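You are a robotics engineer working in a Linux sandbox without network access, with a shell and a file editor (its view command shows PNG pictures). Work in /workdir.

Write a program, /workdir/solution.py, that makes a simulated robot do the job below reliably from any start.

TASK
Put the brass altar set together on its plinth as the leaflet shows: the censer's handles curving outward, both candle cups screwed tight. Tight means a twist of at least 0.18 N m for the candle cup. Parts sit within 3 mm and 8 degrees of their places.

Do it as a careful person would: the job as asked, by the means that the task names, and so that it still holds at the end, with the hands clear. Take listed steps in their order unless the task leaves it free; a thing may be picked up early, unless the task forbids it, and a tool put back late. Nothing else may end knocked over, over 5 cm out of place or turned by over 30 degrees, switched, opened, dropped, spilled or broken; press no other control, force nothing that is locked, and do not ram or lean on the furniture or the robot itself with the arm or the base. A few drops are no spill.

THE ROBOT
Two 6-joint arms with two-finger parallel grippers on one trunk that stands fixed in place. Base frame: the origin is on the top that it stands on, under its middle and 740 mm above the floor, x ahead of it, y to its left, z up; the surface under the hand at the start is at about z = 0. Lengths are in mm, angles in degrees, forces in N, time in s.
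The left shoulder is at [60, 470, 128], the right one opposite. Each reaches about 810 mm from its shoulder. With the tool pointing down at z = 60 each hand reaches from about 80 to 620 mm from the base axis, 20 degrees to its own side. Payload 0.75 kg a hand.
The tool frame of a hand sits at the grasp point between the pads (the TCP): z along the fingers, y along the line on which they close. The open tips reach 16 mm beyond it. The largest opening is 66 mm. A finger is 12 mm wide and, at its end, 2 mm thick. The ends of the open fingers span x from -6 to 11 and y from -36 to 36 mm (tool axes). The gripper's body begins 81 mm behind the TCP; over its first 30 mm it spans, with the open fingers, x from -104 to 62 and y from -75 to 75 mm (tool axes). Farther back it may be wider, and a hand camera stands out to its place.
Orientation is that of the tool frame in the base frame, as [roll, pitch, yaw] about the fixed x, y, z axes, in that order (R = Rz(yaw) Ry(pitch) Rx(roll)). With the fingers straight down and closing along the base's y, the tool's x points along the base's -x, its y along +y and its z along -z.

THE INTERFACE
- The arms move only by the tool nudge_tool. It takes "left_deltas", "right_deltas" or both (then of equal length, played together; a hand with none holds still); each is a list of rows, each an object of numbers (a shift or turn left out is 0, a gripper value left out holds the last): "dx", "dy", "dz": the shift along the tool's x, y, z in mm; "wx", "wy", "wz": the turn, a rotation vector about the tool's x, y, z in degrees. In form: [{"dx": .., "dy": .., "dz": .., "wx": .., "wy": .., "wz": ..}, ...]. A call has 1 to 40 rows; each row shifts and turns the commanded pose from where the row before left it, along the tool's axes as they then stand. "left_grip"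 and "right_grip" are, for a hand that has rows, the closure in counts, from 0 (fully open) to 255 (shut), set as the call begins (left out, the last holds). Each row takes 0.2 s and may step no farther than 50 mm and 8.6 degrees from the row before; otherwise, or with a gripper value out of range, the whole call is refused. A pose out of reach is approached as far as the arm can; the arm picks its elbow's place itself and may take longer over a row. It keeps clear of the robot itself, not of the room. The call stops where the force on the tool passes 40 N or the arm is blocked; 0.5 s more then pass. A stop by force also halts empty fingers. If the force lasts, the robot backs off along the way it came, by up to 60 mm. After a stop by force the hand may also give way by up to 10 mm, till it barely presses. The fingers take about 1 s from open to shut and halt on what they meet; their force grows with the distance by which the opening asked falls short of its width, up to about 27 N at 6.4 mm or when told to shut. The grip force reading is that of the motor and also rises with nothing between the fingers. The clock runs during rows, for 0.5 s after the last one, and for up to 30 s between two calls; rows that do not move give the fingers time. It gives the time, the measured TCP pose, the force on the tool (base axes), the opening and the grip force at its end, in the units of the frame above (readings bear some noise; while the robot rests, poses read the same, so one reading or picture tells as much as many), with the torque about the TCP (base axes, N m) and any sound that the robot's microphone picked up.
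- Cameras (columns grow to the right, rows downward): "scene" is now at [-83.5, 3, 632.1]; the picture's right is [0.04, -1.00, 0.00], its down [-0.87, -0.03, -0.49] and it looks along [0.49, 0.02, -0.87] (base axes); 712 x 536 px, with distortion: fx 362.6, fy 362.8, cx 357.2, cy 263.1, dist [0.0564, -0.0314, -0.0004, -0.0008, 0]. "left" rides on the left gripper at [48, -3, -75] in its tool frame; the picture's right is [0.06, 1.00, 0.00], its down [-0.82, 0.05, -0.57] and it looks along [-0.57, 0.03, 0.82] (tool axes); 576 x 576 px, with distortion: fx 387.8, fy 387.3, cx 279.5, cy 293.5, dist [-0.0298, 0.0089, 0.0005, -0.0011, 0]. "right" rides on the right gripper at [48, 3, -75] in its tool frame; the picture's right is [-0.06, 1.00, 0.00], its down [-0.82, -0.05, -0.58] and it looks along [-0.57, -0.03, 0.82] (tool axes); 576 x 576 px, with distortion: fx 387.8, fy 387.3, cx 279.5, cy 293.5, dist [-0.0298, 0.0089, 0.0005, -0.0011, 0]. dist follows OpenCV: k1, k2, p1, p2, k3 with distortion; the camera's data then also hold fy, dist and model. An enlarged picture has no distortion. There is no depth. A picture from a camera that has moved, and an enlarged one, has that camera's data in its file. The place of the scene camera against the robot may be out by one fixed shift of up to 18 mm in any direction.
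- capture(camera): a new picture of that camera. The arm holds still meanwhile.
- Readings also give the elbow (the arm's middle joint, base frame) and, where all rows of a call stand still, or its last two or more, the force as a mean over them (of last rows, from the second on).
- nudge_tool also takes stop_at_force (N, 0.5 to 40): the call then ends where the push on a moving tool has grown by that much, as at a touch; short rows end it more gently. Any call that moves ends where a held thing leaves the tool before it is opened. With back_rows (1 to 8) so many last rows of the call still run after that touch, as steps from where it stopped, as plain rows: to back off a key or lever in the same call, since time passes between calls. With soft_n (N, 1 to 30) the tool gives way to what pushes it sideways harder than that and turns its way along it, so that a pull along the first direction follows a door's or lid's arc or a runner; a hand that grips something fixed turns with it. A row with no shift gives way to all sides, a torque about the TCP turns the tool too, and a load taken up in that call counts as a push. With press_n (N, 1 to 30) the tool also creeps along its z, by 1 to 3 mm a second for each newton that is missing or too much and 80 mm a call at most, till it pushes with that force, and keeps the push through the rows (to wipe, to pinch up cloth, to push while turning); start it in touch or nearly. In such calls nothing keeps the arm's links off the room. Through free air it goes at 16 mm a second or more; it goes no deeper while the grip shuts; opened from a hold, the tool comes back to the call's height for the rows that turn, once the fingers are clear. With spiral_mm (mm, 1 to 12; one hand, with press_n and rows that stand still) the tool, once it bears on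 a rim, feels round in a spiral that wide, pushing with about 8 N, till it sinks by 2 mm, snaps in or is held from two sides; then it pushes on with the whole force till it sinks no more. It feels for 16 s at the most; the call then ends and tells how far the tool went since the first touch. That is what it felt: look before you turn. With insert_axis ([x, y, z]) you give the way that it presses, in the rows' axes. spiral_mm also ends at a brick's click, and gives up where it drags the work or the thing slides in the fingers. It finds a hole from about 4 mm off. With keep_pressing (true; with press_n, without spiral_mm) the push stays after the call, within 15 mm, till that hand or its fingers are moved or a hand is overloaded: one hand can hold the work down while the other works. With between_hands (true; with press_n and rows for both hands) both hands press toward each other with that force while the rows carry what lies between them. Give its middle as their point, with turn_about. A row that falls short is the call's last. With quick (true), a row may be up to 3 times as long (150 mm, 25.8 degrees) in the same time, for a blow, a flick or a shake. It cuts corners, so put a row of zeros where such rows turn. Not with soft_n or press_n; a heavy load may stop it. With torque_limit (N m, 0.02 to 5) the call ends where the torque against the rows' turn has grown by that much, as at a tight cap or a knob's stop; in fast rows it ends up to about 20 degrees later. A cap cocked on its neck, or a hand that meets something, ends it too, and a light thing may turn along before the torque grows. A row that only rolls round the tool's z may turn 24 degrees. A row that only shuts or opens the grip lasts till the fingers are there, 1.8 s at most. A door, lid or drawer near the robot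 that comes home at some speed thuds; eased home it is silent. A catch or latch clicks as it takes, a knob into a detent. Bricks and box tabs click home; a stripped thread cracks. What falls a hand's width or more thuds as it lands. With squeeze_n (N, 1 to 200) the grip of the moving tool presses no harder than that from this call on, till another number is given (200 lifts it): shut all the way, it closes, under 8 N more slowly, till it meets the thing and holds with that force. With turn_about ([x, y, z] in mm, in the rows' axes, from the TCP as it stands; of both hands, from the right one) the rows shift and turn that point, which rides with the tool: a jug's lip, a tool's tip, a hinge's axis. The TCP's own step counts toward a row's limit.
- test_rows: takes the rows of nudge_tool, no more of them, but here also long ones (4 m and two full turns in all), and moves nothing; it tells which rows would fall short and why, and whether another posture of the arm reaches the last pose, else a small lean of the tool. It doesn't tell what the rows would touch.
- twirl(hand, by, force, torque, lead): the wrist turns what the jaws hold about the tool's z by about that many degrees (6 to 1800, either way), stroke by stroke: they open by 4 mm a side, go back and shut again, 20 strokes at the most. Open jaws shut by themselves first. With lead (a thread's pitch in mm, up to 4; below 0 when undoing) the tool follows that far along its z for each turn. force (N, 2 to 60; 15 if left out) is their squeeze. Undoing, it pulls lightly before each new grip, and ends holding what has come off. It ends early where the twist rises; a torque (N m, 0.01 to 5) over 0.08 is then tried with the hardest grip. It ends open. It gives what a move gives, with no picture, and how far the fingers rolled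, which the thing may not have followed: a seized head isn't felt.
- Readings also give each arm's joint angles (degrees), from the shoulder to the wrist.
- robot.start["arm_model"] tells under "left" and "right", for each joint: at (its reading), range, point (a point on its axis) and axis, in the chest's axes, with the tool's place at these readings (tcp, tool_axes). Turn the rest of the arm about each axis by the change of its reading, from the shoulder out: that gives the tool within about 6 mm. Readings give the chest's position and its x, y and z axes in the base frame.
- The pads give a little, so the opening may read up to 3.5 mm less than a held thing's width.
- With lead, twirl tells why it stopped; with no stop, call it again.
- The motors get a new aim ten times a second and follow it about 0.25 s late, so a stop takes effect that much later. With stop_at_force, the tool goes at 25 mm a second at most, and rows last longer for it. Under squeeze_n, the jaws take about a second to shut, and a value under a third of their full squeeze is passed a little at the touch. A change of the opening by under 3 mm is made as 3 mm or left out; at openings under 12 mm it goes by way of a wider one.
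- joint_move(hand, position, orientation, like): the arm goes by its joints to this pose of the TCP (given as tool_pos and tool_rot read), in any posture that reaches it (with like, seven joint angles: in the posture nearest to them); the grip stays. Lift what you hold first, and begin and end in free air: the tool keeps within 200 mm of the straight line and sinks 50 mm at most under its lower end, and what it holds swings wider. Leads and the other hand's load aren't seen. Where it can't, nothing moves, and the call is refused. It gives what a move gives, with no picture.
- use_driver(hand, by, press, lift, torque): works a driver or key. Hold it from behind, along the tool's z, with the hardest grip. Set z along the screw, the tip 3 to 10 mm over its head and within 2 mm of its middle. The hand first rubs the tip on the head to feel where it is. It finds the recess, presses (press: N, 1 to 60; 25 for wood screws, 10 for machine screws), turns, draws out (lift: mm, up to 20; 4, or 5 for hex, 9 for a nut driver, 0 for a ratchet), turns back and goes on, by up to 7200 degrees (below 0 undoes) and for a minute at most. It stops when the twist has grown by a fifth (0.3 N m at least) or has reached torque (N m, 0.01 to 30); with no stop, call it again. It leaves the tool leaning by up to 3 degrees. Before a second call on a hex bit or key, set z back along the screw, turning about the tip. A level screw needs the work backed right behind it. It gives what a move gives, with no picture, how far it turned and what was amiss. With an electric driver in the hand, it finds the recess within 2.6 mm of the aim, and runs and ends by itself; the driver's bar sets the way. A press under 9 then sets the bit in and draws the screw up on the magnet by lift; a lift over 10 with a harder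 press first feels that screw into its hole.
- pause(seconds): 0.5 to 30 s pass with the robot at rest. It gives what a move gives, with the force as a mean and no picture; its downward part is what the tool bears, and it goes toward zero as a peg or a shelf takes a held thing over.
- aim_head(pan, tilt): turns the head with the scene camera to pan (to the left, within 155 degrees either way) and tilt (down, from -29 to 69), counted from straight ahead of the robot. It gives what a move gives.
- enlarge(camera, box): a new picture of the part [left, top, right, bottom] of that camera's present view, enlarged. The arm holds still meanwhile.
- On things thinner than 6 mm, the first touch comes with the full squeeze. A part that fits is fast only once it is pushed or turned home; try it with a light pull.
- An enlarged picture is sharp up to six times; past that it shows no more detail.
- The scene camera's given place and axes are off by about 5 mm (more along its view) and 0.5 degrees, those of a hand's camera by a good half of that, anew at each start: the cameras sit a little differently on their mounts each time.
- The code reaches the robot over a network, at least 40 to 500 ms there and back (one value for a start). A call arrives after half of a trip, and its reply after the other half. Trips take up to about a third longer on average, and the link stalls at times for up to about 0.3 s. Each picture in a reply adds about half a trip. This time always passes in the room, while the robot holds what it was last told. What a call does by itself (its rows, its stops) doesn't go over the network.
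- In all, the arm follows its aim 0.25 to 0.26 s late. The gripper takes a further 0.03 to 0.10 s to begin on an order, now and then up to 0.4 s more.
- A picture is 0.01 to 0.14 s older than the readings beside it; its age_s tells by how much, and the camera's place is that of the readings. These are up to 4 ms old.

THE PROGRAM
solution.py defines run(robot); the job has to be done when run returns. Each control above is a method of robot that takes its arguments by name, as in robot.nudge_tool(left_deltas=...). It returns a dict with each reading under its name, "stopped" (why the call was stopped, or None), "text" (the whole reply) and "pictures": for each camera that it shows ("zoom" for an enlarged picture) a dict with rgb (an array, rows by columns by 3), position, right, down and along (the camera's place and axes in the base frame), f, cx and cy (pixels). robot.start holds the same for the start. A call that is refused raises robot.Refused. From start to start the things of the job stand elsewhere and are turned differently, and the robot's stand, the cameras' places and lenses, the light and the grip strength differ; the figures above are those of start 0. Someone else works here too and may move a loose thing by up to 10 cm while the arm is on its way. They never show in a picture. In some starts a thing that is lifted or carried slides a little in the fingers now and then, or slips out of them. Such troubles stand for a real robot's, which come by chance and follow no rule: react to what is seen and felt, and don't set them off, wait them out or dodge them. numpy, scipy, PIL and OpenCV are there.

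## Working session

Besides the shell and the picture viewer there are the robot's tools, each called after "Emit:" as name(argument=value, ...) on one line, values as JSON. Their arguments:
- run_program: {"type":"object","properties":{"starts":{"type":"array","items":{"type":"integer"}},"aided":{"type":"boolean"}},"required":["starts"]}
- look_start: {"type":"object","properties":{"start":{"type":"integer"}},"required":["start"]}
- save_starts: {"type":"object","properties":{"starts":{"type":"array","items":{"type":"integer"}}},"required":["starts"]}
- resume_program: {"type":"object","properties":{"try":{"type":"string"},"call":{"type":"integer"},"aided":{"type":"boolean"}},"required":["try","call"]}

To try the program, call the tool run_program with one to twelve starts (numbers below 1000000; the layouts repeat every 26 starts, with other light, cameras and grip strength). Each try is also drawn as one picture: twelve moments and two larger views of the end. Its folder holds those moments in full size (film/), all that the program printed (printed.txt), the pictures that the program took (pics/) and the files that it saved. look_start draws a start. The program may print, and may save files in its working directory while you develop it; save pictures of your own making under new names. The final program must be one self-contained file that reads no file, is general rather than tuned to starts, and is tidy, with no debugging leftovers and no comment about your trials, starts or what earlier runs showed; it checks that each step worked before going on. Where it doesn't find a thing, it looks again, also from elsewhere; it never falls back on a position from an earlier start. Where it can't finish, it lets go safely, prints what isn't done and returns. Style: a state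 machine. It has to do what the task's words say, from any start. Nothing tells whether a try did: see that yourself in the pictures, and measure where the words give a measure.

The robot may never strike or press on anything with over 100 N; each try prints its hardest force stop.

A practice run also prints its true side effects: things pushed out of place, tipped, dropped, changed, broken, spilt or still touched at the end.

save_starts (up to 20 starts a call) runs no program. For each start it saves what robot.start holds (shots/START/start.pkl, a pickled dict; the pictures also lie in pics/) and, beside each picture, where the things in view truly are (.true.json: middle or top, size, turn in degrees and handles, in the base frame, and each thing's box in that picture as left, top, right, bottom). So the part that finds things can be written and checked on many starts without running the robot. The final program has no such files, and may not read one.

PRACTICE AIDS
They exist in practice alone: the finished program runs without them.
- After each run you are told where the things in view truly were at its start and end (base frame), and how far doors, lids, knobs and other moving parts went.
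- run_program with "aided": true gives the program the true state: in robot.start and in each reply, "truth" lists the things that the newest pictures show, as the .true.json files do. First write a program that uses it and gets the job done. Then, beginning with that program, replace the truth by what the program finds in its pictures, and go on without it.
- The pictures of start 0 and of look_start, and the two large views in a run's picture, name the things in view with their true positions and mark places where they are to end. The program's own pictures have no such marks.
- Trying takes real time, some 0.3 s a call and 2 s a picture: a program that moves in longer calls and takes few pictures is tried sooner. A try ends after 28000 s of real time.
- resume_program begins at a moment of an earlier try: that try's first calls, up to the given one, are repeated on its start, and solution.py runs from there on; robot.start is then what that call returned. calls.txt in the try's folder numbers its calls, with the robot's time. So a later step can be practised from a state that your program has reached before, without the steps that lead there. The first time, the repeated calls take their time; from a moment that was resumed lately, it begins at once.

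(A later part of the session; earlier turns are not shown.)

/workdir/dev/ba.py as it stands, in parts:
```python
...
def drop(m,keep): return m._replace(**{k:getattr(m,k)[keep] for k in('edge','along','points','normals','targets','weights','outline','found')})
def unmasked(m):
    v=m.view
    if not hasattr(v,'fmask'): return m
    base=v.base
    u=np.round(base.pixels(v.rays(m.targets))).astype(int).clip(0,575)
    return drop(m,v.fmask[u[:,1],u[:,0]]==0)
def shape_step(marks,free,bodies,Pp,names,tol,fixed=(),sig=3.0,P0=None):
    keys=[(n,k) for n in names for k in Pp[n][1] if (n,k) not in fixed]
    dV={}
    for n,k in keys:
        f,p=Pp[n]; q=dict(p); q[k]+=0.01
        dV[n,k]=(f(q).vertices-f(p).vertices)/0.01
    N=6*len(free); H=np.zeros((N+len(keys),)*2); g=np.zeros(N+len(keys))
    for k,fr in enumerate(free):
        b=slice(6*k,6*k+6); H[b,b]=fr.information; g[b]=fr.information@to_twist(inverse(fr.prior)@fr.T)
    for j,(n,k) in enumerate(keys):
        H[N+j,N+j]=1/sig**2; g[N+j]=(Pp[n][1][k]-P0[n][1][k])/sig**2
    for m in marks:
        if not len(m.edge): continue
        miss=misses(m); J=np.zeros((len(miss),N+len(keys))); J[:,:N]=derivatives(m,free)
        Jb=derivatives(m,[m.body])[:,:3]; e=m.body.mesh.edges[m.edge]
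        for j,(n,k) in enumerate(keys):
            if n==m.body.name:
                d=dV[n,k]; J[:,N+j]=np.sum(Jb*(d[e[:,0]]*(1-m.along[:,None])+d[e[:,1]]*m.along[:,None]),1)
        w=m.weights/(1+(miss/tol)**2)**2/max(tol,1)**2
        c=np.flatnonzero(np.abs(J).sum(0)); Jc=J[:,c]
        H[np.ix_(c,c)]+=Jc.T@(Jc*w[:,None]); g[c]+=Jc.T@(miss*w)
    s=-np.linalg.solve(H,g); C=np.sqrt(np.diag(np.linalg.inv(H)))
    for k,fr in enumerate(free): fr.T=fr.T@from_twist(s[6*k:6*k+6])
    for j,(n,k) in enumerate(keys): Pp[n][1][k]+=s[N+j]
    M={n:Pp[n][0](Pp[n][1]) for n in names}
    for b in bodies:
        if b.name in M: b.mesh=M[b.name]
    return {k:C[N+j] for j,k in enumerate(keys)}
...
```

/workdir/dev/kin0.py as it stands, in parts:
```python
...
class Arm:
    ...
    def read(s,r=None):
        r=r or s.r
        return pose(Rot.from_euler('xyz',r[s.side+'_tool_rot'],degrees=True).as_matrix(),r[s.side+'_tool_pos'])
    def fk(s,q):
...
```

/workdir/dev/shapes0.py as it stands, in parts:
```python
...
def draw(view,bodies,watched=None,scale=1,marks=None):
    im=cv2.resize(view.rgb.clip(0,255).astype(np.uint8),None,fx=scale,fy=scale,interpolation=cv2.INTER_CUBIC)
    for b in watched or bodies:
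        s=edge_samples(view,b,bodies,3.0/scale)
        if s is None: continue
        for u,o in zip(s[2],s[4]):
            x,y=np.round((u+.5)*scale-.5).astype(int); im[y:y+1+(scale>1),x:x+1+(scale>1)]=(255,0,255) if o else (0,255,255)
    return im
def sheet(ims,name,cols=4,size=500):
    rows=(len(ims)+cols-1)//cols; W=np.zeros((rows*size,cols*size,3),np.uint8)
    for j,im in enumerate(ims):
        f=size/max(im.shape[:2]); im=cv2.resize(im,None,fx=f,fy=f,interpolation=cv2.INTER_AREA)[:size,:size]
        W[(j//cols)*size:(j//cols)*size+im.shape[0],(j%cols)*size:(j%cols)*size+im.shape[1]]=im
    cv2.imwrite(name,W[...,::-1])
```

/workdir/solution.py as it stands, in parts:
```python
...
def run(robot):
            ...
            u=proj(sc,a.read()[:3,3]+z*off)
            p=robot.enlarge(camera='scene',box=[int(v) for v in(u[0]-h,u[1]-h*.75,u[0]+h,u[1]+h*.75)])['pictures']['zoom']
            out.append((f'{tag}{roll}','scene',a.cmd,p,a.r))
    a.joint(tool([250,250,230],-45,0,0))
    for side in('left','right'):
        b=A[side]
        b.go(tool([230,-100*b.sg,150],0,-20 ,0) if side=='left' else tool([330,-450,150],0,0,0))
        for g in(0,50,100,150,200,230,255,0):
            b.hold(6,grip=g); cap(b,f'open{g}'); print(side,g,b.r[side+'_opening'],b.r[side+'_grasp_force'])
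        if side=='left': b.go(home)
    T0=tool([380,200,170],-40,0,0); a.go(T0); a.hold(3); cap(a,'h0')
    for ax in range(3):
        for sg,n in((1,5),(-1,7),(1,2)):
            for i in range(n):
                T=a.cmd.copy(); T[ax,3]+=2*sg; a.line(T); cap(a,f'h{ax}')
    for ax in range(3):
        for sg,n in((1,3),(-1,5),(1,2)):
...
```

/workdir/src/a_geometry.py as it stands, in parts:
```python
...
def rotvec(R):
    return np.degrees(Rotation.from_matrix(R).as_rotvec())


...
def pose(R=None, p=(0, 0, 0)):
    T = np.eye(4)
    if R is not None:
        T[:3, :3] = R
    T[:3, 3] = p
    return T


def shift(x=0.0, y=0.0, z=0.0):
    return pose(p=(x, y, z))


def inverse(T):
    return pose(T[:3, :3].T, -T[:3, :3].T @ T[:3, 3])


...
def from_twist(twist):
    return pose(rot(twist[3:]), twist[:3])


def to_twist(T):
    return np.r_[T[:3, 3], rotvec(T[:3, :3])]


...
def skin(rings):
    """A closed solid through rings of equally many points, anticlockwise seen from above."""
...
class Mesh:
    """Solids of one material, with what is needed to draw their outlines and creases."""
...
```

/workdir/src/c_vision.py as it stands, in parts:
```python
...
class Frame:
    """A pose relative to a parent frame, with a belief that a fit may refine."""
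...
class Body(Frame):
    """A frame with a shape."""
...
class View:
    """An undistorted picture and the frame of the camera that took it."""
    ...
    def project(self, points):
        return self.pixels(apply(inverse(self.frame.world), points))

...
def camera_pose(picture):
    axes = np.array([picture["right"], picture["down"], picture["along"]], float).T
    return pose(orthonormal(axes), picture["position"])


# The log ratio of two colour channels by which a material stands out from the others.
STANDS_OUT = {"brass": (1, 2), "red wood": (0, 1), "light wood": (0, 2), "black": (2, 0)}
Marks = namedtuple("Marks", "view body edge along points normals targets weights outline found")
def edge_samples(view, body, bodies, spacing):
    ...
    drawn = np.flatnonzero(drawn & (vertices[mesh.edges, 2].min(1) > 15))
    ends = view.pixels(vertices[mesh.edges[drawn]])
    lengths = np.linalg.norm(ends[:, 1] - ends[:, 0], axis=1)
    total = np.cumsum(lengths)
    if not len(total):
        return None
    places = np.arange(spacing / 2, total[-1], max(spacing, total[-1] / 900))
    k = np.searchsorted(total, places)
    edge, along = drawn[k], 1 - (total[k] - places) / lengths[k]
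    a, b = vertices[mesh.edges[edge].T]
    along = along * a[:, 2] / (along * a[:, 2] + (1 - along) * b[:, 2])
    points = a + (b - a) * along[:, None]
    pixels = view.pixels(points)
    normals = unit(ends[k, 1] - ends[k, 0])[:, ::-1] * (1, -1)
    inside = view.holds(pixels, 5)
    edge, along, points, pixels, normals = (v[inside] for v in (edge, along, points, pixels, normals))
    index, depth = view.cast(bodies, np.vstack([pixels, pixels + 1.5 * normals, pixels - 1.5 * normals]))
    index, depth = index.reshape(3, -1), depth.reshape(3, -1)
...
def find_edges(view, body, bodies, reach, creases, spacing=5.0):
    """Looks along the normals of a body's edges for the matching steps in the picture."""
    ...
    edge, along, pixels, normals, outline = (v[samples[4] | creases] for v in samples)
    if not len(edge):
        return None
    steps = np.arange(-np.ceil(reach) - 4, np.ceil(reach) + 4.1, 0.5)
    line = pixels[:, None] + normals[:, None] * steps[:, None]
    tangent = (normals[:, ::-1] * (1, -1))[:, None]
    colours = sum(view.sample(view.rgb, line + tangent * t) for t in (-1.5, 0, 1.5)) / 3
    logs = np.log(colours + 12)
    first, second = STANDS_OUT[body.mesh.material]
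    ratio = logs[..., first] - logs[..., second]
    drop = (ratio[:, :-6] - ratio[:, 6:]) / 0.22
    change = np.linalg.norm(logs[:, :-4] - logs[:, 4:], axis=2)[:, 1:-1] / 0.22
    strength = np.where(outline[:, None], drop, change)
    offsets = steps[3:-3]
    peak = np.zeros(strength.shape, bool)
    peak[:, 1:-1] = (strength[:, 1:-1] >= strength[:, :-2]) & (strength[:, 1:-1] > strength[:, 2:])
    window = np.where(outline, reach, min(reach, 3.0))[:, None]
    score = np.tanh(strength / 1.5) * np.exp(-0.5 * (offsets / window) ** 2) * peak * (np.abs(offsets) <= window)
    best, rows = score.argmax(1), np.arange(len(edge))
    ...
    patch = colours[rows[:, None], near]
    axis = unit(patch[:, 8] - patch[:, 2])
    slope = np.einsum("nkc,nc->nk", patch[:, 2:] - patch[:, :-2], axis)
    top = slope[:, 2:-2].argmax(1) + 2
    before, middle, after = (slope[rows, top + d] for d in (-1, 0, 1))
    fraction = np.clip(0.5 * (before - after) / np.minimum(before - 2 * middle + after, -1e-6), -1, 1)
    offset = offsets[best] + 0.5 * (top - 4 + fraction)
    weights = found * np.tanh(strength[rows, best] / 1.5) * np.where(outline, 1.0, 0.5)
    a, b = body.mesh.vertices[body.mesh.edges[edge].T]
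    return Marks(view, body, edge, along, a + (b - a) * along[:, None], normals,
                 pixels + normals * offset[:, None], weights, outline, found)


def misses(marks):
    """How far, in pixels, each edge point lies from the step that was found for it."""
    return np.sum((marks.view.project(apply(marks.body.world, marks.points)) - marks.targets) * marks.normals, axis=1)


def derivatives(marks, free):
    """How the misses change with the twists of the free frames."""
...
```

View /tmp/x.png

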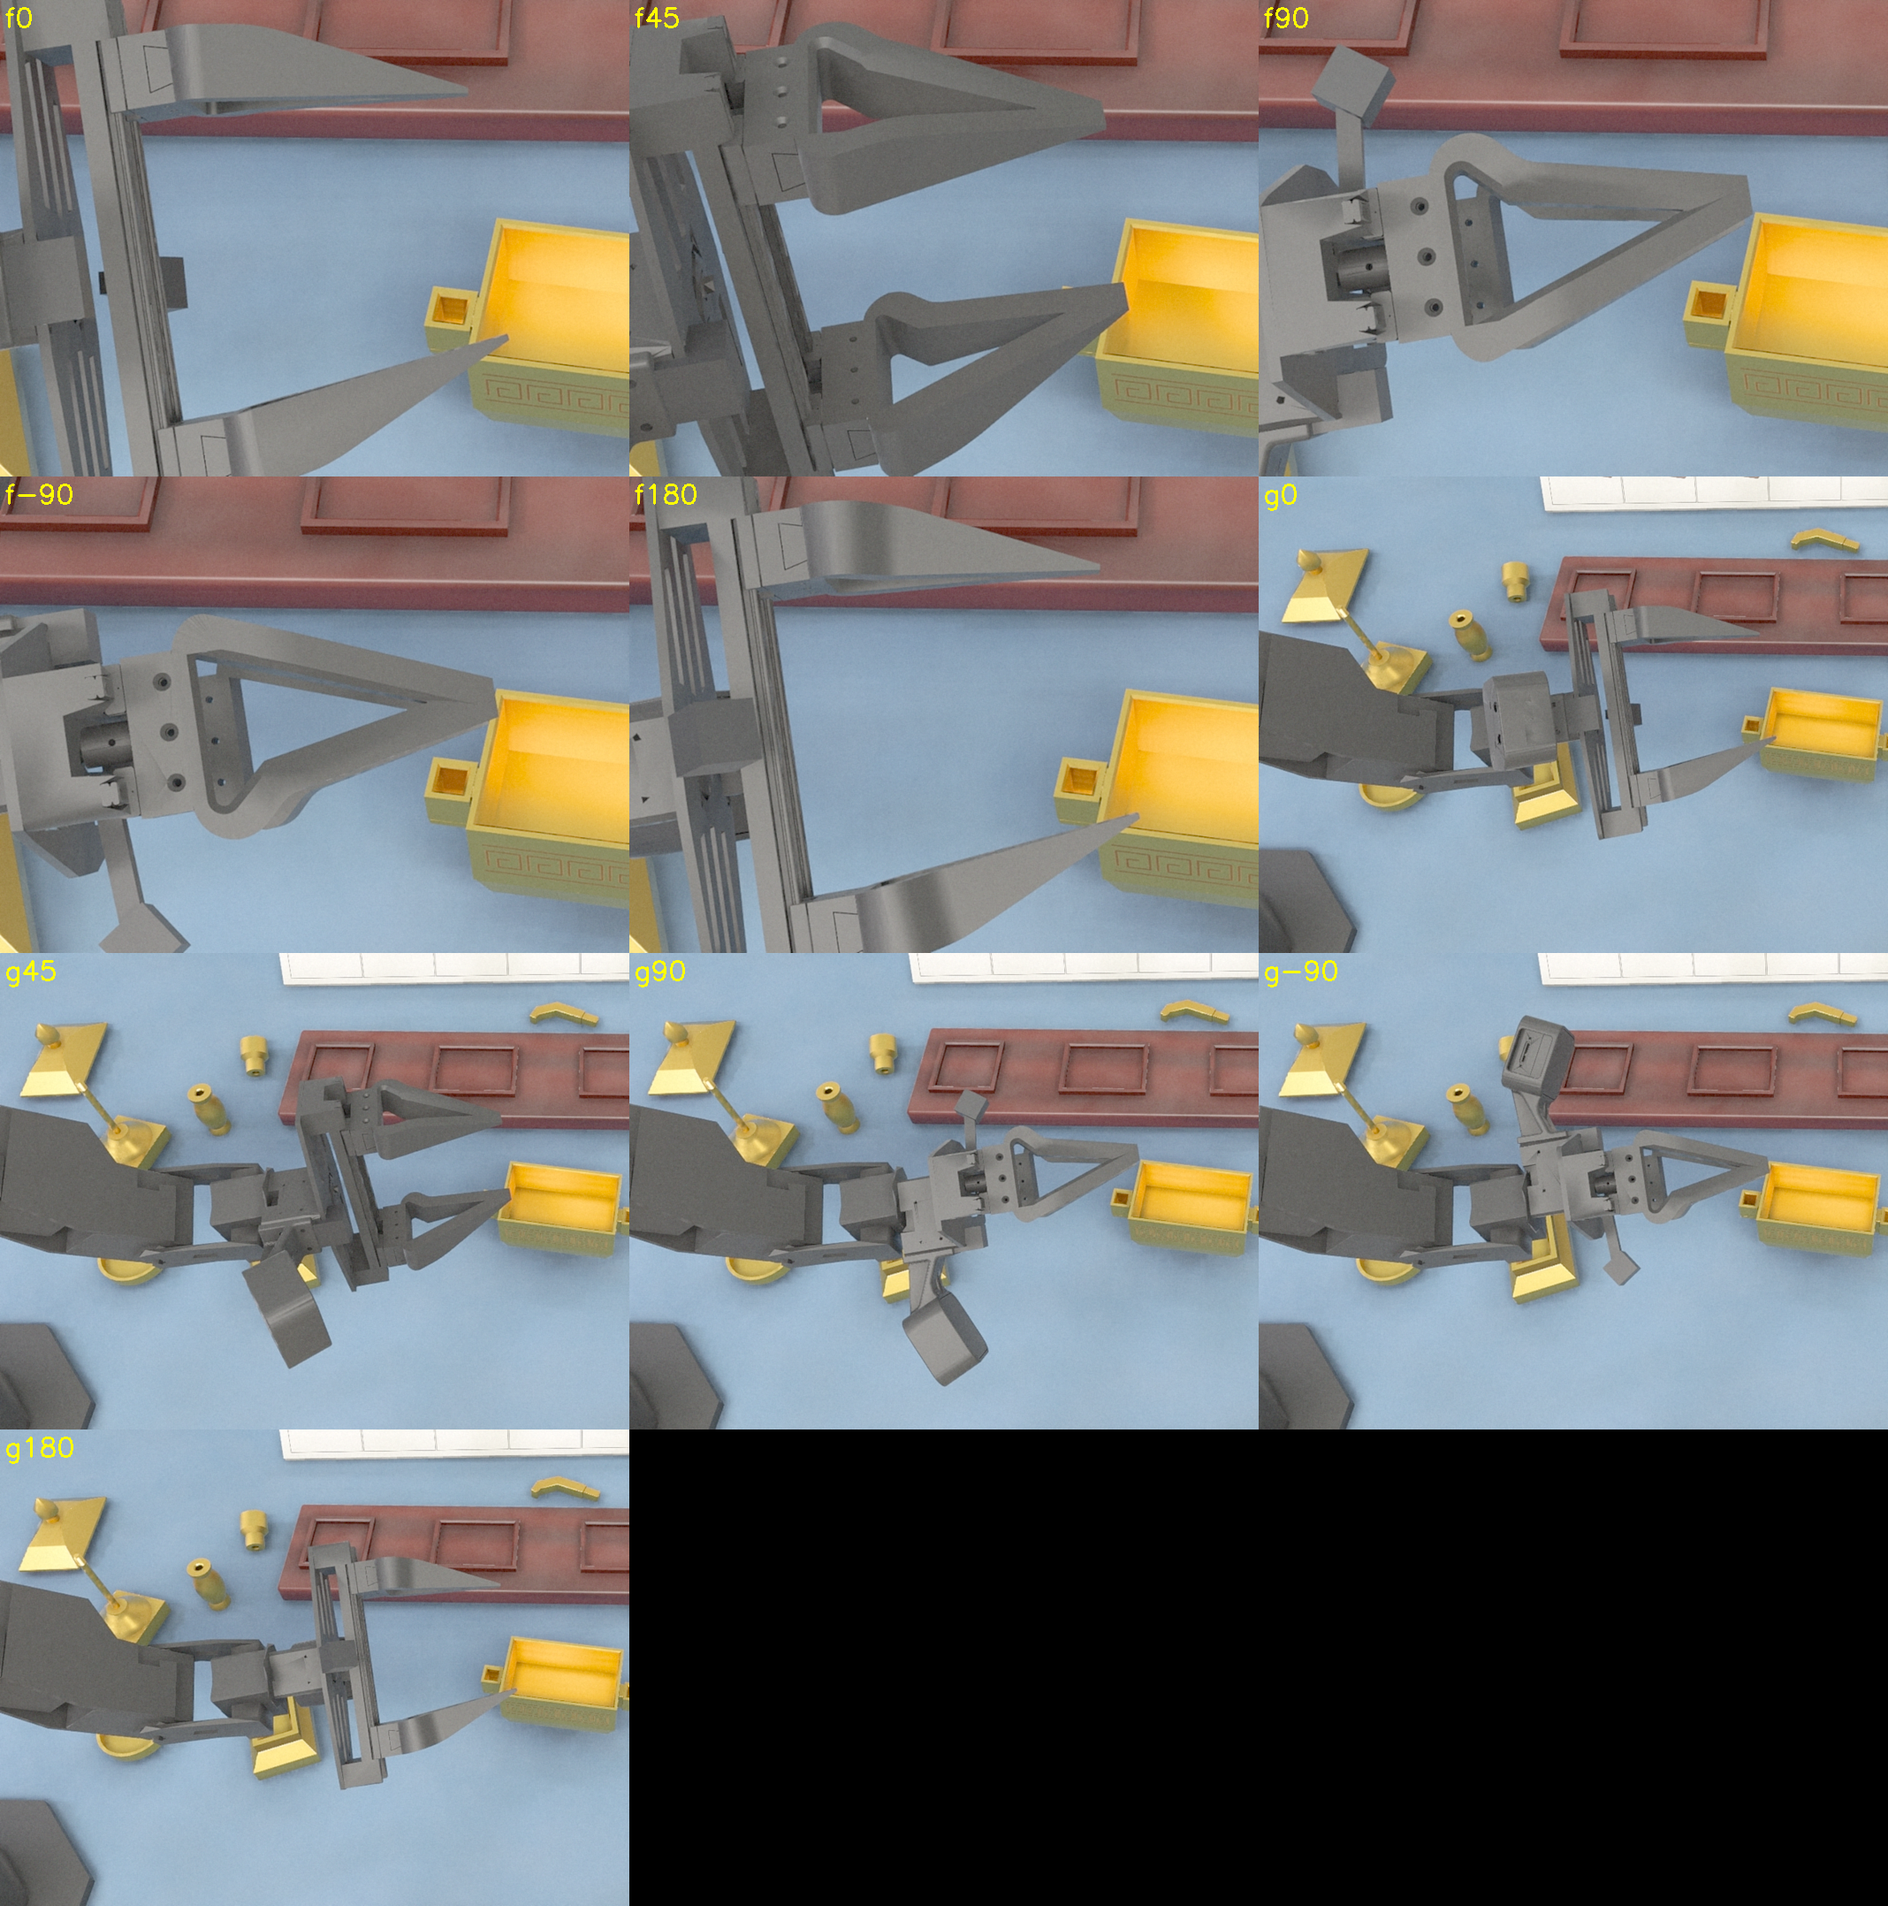

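```bash
cd /workdir/dev; cat >> shapes0.py <<'E'
def read_pose(r,side): return pose(Rotation.from_euler('xyz',r[side+'_tool_rot'],degrees=True).as_matrix(),r[side+'_tool_pos'])
def rectify(view,T,ax,ur,vr,s=5,grid=10,gamma=1.0):
    """plane through T's origin spanned by its axes ax"""
    u=np.arange(ur[0],ur[1],1/s); v=np.arange(vr[1],vr[0],-1/s)
    U,V=np.meshgrid(u,v); X=T[:3,3]+U[...,None]*T[:3,ax[0]]+V[...,None]*T[:3,ax[1]]
    im=cv2.remap(view.rgb,view.project(X).astype(np.float32),None,cv2.INTER_CUBIC)
    im=(255*(im.clip(0,255)/255)**gamma).astype(np.uint8)
    for a in range(int(np.ceil(ur[0]/grid))*grid,int(ur[1]),grid):
        x=int(round((a-ur[0])*s)); im[::4,x]=(255,255,0); cv2.putText(im,str(a),(x+2,12),0,.4,(255,255,0),1)
    for a in range(int(np.ceil(vr[0]/grid))*grid+grid,int(vr[1]),grid):
        y=int(round((vr[1]-a)*s)); im[y,::4]=(255,255,0); cv2.putText(im,str(a),(2,y-2),0,.4,(255,255,0),1)
    return im
def tile(rows,name):
    w=max(sum(i.shape[1] for i in r) for r in rows); W=np.zeros((sum(max(i.shape[0] for i in r) for r in rows),w,3),np.uint8); y=0
    for r in rows:
        x=0
        for i in r: W[y:y+i.shape[0],x:x+i.shape[1]]=i; x+=i.shape[1]
        y+=max(i.shape[0] for i in r)
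    cv2.imwrite(name,W[...,::-1])
E
python3 - <<'E'
from shapes0 import *
import pickle
out,log=pickle.load(open('../runs/006_start2/out.pkl','rb'))
Pp,S,BT=pickle.load(open('ba1.pkl','rb'))
D={t:(View(p,Frame(S[-1])),read_pose(r,'left')) for t,s,c,p,r in out if s=='scene'}
a=rectify(D['f90'][0],D['f90'][1]@shift(y=36),(2,0),(-100,30),(-45,65),6,gamma=.6)
b=rectify(D['f180'][0],D['f180'][1]@shift(x=8),(2,1),(-100,30),(-70,70),6,gamma=.6)
c=rectify(D['g90'][0],D['g90'][1],(2,0),(-330,30),(-130,80),3,20,gamma=.6)
d=rectify(D['g0'][0],D['g0'][1],(2,1),(-330,30),(-100,100),3,20,gamma=.6)
tile([[a,b],[c,d]],'/tmp/x.png')
E
```

```text
(no output)
```

View /tmp/x.png

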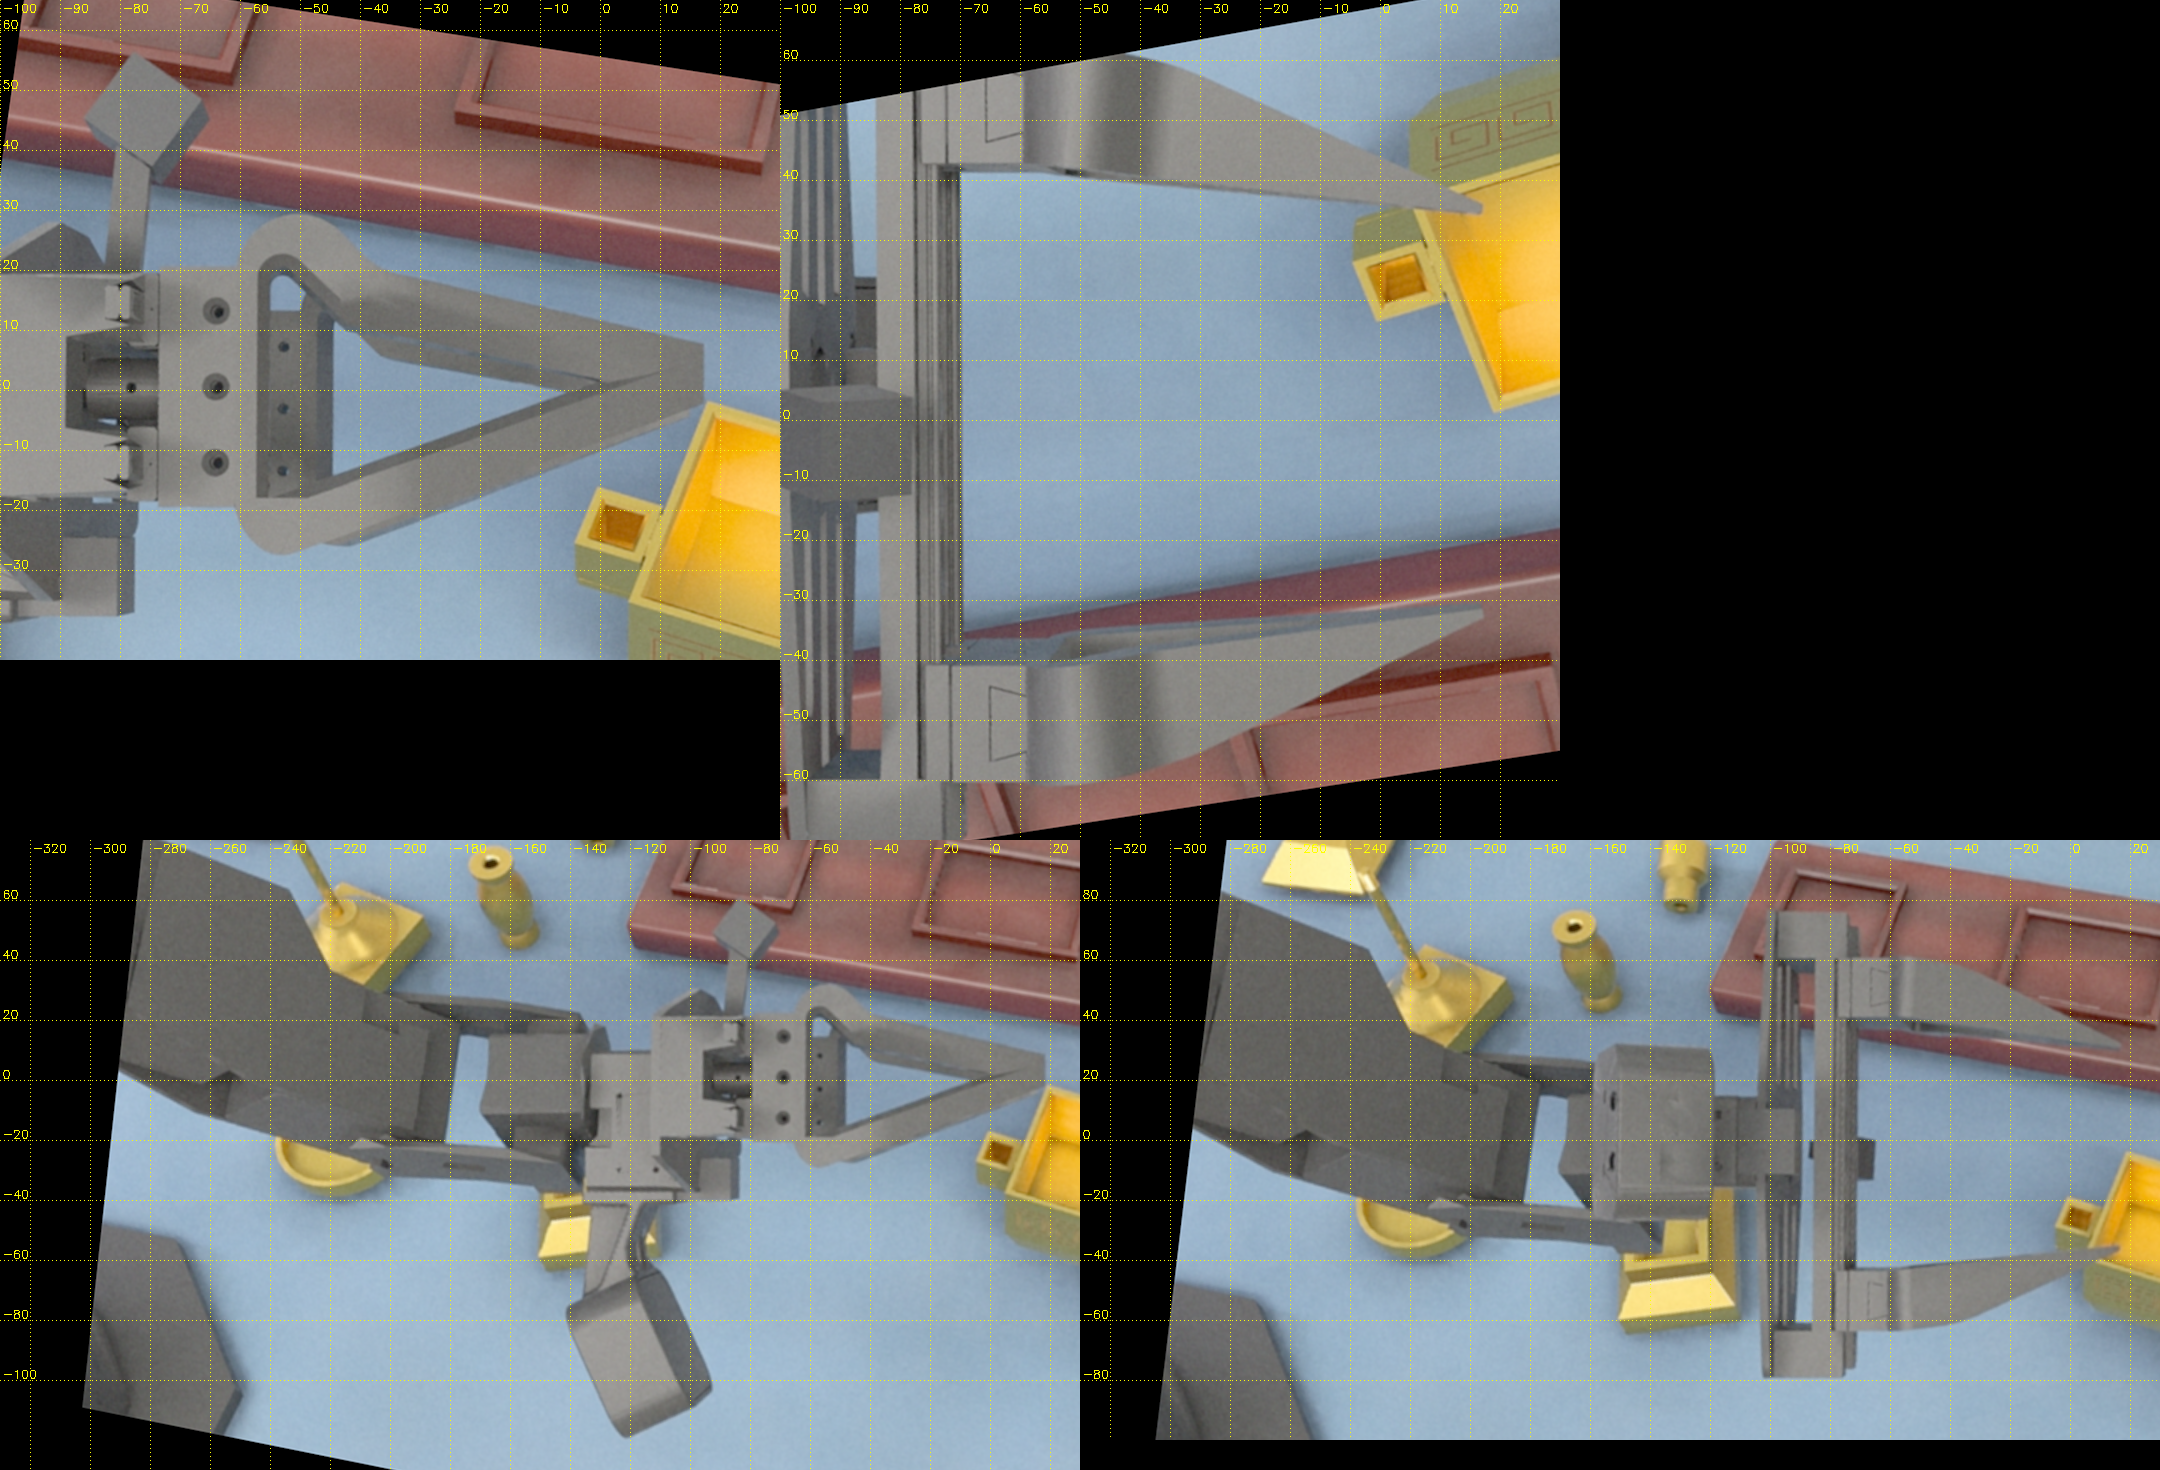

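```bash
cd /workdir
python3 - <<'E'
import re
s=open('src/c_vision.py').read()
s=s.replace('''# The log ratio of two colour channels by which a material stands out from the others.
STANDS_OUT = {"brass": (1, 2), "red wood": (0, 1), "light wood": (0, 2), "black": (2, 0)}''','''# The mix of the logarithms of red, green and blue by which a material stands out from the others.
STANDS_OUT = {"brass": (0, 1, -1), "red wood": (1, -1, 0), "light wood": (1, 0, -1), "black": (0, -0.4, -0.4)}''')
s=s.replace('''    first, second = STANDS_OUT[body.mesh.material]
    ratio = logs[..., first] - logs[..., second]
''','''    ratio = logs @ np.array(STANDS_OUT[body.mesh.material], np.float32)
''')
open('src/c_vision.py','w').write(s)
E
cd dev; cat >> shapes0.py <<'E'
def finger(p,sg):
    rings=[]
    for z,x0,x1,y0,y1 in((-72,-19,19,6,26),(-52,-27,28,5.5,26),(-32,p['xa'],p['xb'],p['ya'],p['yb']),(-5,p['xc'],p['xd'],p['yc'],p['yd']),(16,p['x0'],p['x1'],p['y0'],p['y1'])):
        if sg<0: y0,y1=-y1,-y0
        rings.append([(x1,y1,z),(x0,y1,z),(x0,y0,z),(x1,y0,z)])
    return Mesh('black',skin(rings))
FP=dict(xa=-20,xb=18.5,ya=4,yb=23,xc=-10.4,xd=12.6,yc=1.7,yd=11,x0=-3,x1=8,y0=0,y1=2)
E
cat > t4.py <<'E'
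from ba import *
out,log=pickle.load(open('/workdir/runs/006_start2/out.pkl','rb'))
Pp,S,BT=pickle.load(open('ba1.pkl','rb'))
class Two:
    pass
def both(p):
    return finger(p,1)
PF={'f+':(lambda p:finger(p,1),FP),'f-':(lambda p:finger(p,-1),FP)}
items=[];free=[]
def hand(tool,op):
    bs=[Body(finger(FP,sg),shift(y=sg*op/2),tool) for sg in(1,-1)]
    for b,n in zip(bs,('f+','f-')): b.name=n
    return bs
mounts={}
for s in range(26):
    st=pickle.load(open(f'/workdir/shots/{s}/start.pkl','rb'))
    for side in('left','right'):
        p=st['pictures'][side]; m=Frame(inverse(read_pose(st,side))@camera_pose(p),sigma=[2,2,2,.4,.4,.4]); free.append(m); mounts[s,side]=m
        items.append((View(p,m),hand(None,st[side+'_opening'])))
for tag,side,cmd,p,r in out:
    if tag.startswith('open') and tag!='open255':
        items.append((View(p,mounts[2,side]),hand(None,r[side+'_opening'])))
    if tag[0]=='f' and side=='scene':
        t=Frame(read_pose(r,'left'),sigma=[4,4,4,2,2,2]); free.append(t)
        items.append((View(p,Frame(S[-1])),hand(t,r['left_opening'])))
keys=list(FP); F0=dict(FP)
for it,reach in enumerate((20,14,10,7,5,4,3,3,2.5,2.5)):
    ms=[find_edges(v,b,bs,reach,False) for v,bs in items for b in bs]
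    ms=[drop(m,m.points[:,2]>-30) for m in ms if m is not None]
    for tol in(reach,reach*.6,reach*.4):
        N=6*len(free); H=np.zeros((N+len(keys),)*2); g=np.zeros(len(H))
        for k,fr in enumerate(free):
            b=slice(6*k,6*k+6); H[b,b]=fr.information; g[b]=fr.information@to_twist(inverse(fr.prior)@fr.T)
        for j,k in enumerate(keys): w=1e6 if it<2 else 1; H[N+j,N+j]=w; g[N+j]=(FP[k]-F0[k])*w
        dV={(n,k):(PF[n][0]({**FP,k:FP[k]+.01}).vertices-PF[n][0](FP).vertices)/.01 for n in PF for k in keys}
        for m in ms:
            if not len(m.edge): continue
            fr=m.body.parent or m.view.frame; k=free.index(fr)
            miss=misses(m); Jb=derivatives(m,[m.body])[:,:3]; e=m.body.mesh.edges[m.edge]
            J=np.c_[derivatives(m,[fr]),np.array([np.sum(Jb*(dV[m.body.name,q][e[:,0]]*(1-m.along[:,None])+dV[m.body.name,q][e[:,1]]*m.along[:,None]),1) for q in keys]).T]
            w=m.weights/(1+(miss/tol)**2)**2/tol**2; c=np.r_[6*k:6*k+6,N:len(H)]
            H[np.ix_(c,c)]+=J.T@(J*w[:,None]); g[c]+=J.T@(miss*w)
        s=-np.linalg.solve(H,g)
        for k,fr in enumerate(free): fr.T=fr.T@from_twist(s[6*k:6*k+6])
        for j,k in enumerate(keys): FP[k]+=s[N+j]
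        M={n:PF[n][0](FP) for n in PF}
        for v,bs in items:
            for b in bs: b.mesh=M[b.name]
    e=np.concatenate([misses(m)[m.found] for m in ms]); print(it,len(e),np.median(np.abs(e)),np.median(e))
print({k:round(v,2) for k,v in FP.items()})
np.set_printoptions(precision=2,suppress=True)
for side in('left','right'):
    D=np.array([np.r_[mounts[s,side].T[:3,3]-mounts[s,side].prior[:3,3],rotvec(mounts[s,side].T[:3,:3]@mounts[s,side].prior[:3,:3].T)] for s in range(26)])
    print(side,D.mean(0),D.std(0),np.abs(D).max(0)); print(np.array([mounts[s,side].prior[:3,3] for s in range(26)]).std(0))
pickle.dump((FP,{k:m.T for k,m in mounts.items()}),open('fing.pkl','wb'))
sheet([draw(*items[i]) for i in(0,3,14,33,52,54,56,62)],'/tmp/x.png',4,500)
E
python3 t4.py
```

```text
0 10187 1.3391271712082826 0.5777257896648824
1 10280 1.070835017959823 0.45772195363542945
2 10072 2.1638585029843416 1.8809738733498285Traceback (most recent call last):
  File "/workdir/dev/t4.py", line 39, in <module>
    miss=misses(m); Jb=derivatives(m,[m.body])[:,:3]; e=m.body.mesh.edges[m.edge]
                                                        ~~~~~~~~~~~~~~~~~^^^^^^^^
IndexError: index 33 is out of bounds for axis 0 with size 33
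```

View /tmp/x.png

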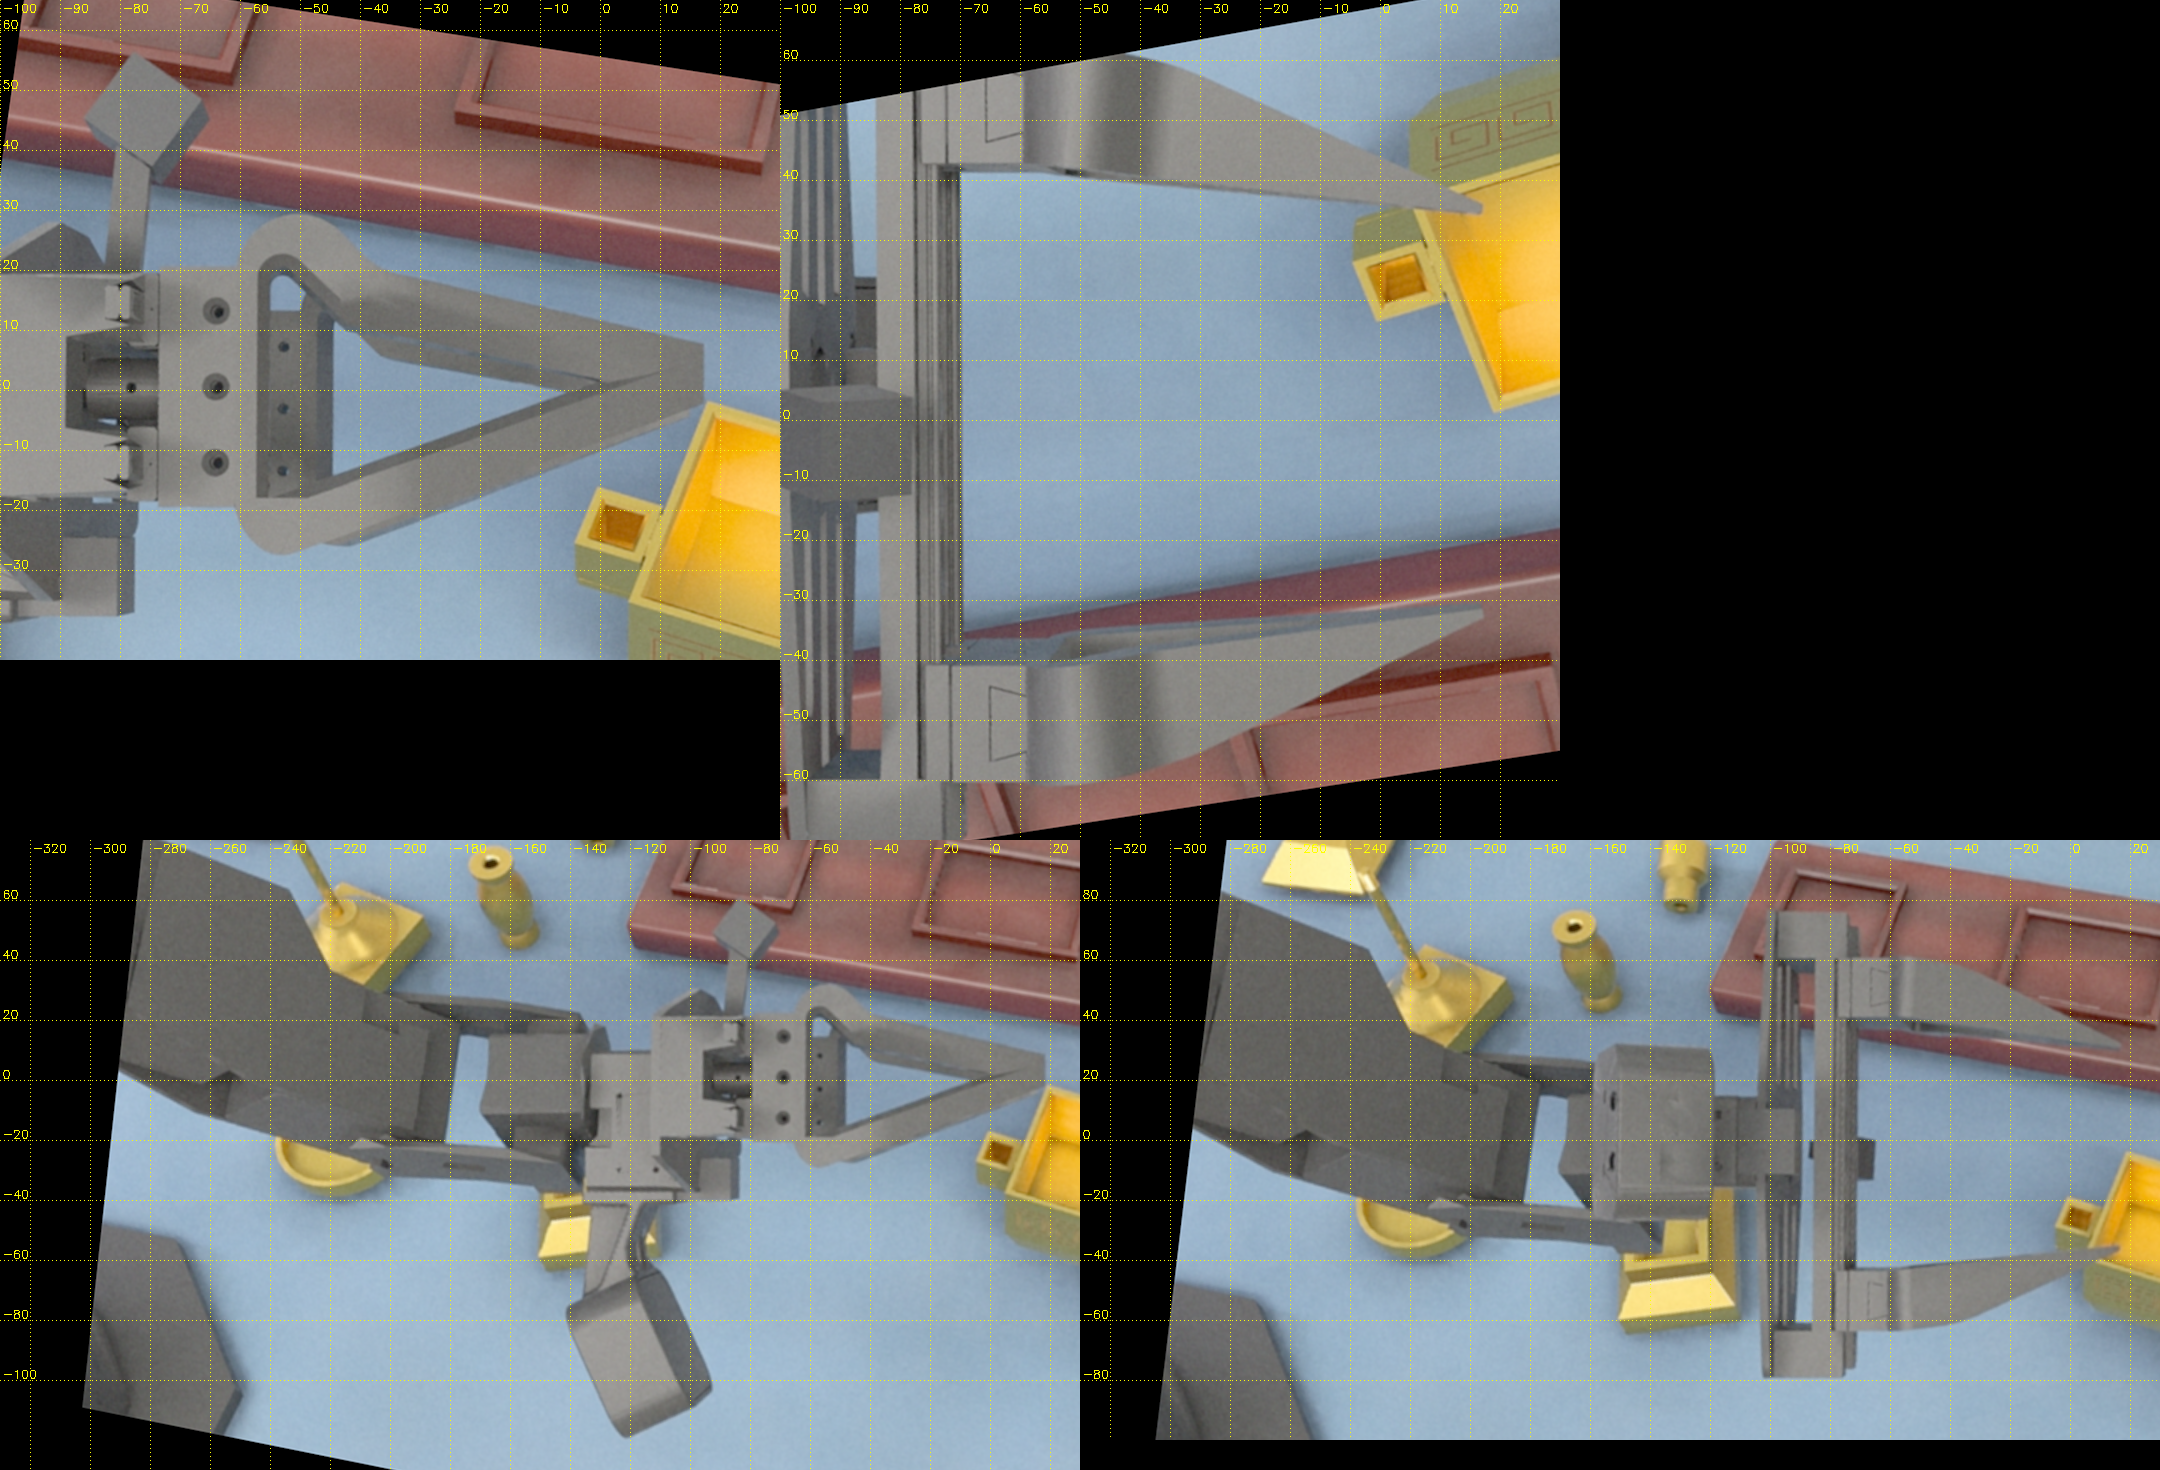

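```bash
cd /workdir; python3 - <<'E'
s=open('src/c_vision.py').read()
s=s.replace("    edge, along = drawn[k], 1 - (total[k] - places) / lengths[k]\n    a, b = vertices[mesh.edges[edge].T]","    edge, along = mesh.edges[drawn[k]], 1 - (total[k] - places) / lengths[k]\n    a, b = vertices[edge.T]")
s=s.replace("body.mesh.vertices[body.mesh.edges[edge].T]","body.mesh.vertices[edge.T]")
open('src/c_vision.py','w').write(s)
s=open('dev/ba.py').read()
s=s.replace("e=m.body.mesh.edges[m.edge]","e=m.edge")
s=s.replace("        miss=misses(m); J=np.zeros","        m=fresh(m); miss=misses(m); J=np.zeros")
s=s.replace("def unmasked","def fresh(m):\n    a,b=m.body.mesh.vertices[m.edge.T]; return m._replace(points=a+(b-a)*m.along[:,None])\ndef unmasked")
open('dev/ba.py','w').write(s)
s=open('dev/t4.py').read()
s=s.replace("e=m.body.mesh.edges[m.edge]","e=m.edge").replace("            miss=misses(m); Jb","            m=fresh(m); miss=misses(m); Jb").replace("misses(m)[m.found]","misses(fresh(m))[m.found]")
open('dev/t4.py','w').write(s)
E
cd dev; python3 t4.py && cp /tmp/x.png /tmp/y.png
```

```text
0 10187 1.3386825826274367 0.5774850100503692
1 10275 1.0721336319341015 0.4569771963518162
2 10061 0.2050253017056929 0.016585175726585355
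3 9852 0.14021168956021648 0.012099379407553831
4 9742 0.10154085813938139 0.002443710885142669
5 9620 0.08975061620484959 0.000834783862096277
6 9549 0.07842555776593749 -0.0009336837312238777
7 9515 0.07814954609143207 -0.0004413338376256029
8 9485 0.07337188578256534 -0.0009782158836057799
9 9479 0.07384747517895442 -0.0011295951274739313
{'xa': np.float64(-19.7), 'xb': np.float64(17.33), 'ya': np.float64(4.89), 'yb': np.float64(23.21), 'xc': np.float64(-9.79), 'xd': np.float64(12.05), 'yc': np.float64(2.1), 'yd': np.float64(11.0), 'x0': np.float64(-2.07), 'x1': np.float64(7.94), 'y0': np.float64(-0.06), 'y1': np.float64(1.49)}
left [ 0.14 -0.27 -0.59 -0.13 -0.   -0.08] [2.61 1.14 2.64 0.14 0.12 0.12] [5.32 3.38 6.4  0.4  0.29 0.29]
[0.43 0.4  0.15]
right [-0.14  0.32 -0.59  0.09 -0.04  0.07] [2.12 1.88 3.09 0.13 0.17 0.19] [5.22 5.02 6.28 0.37 0.37 0.54]
[0.53 0.6  0.18]
```

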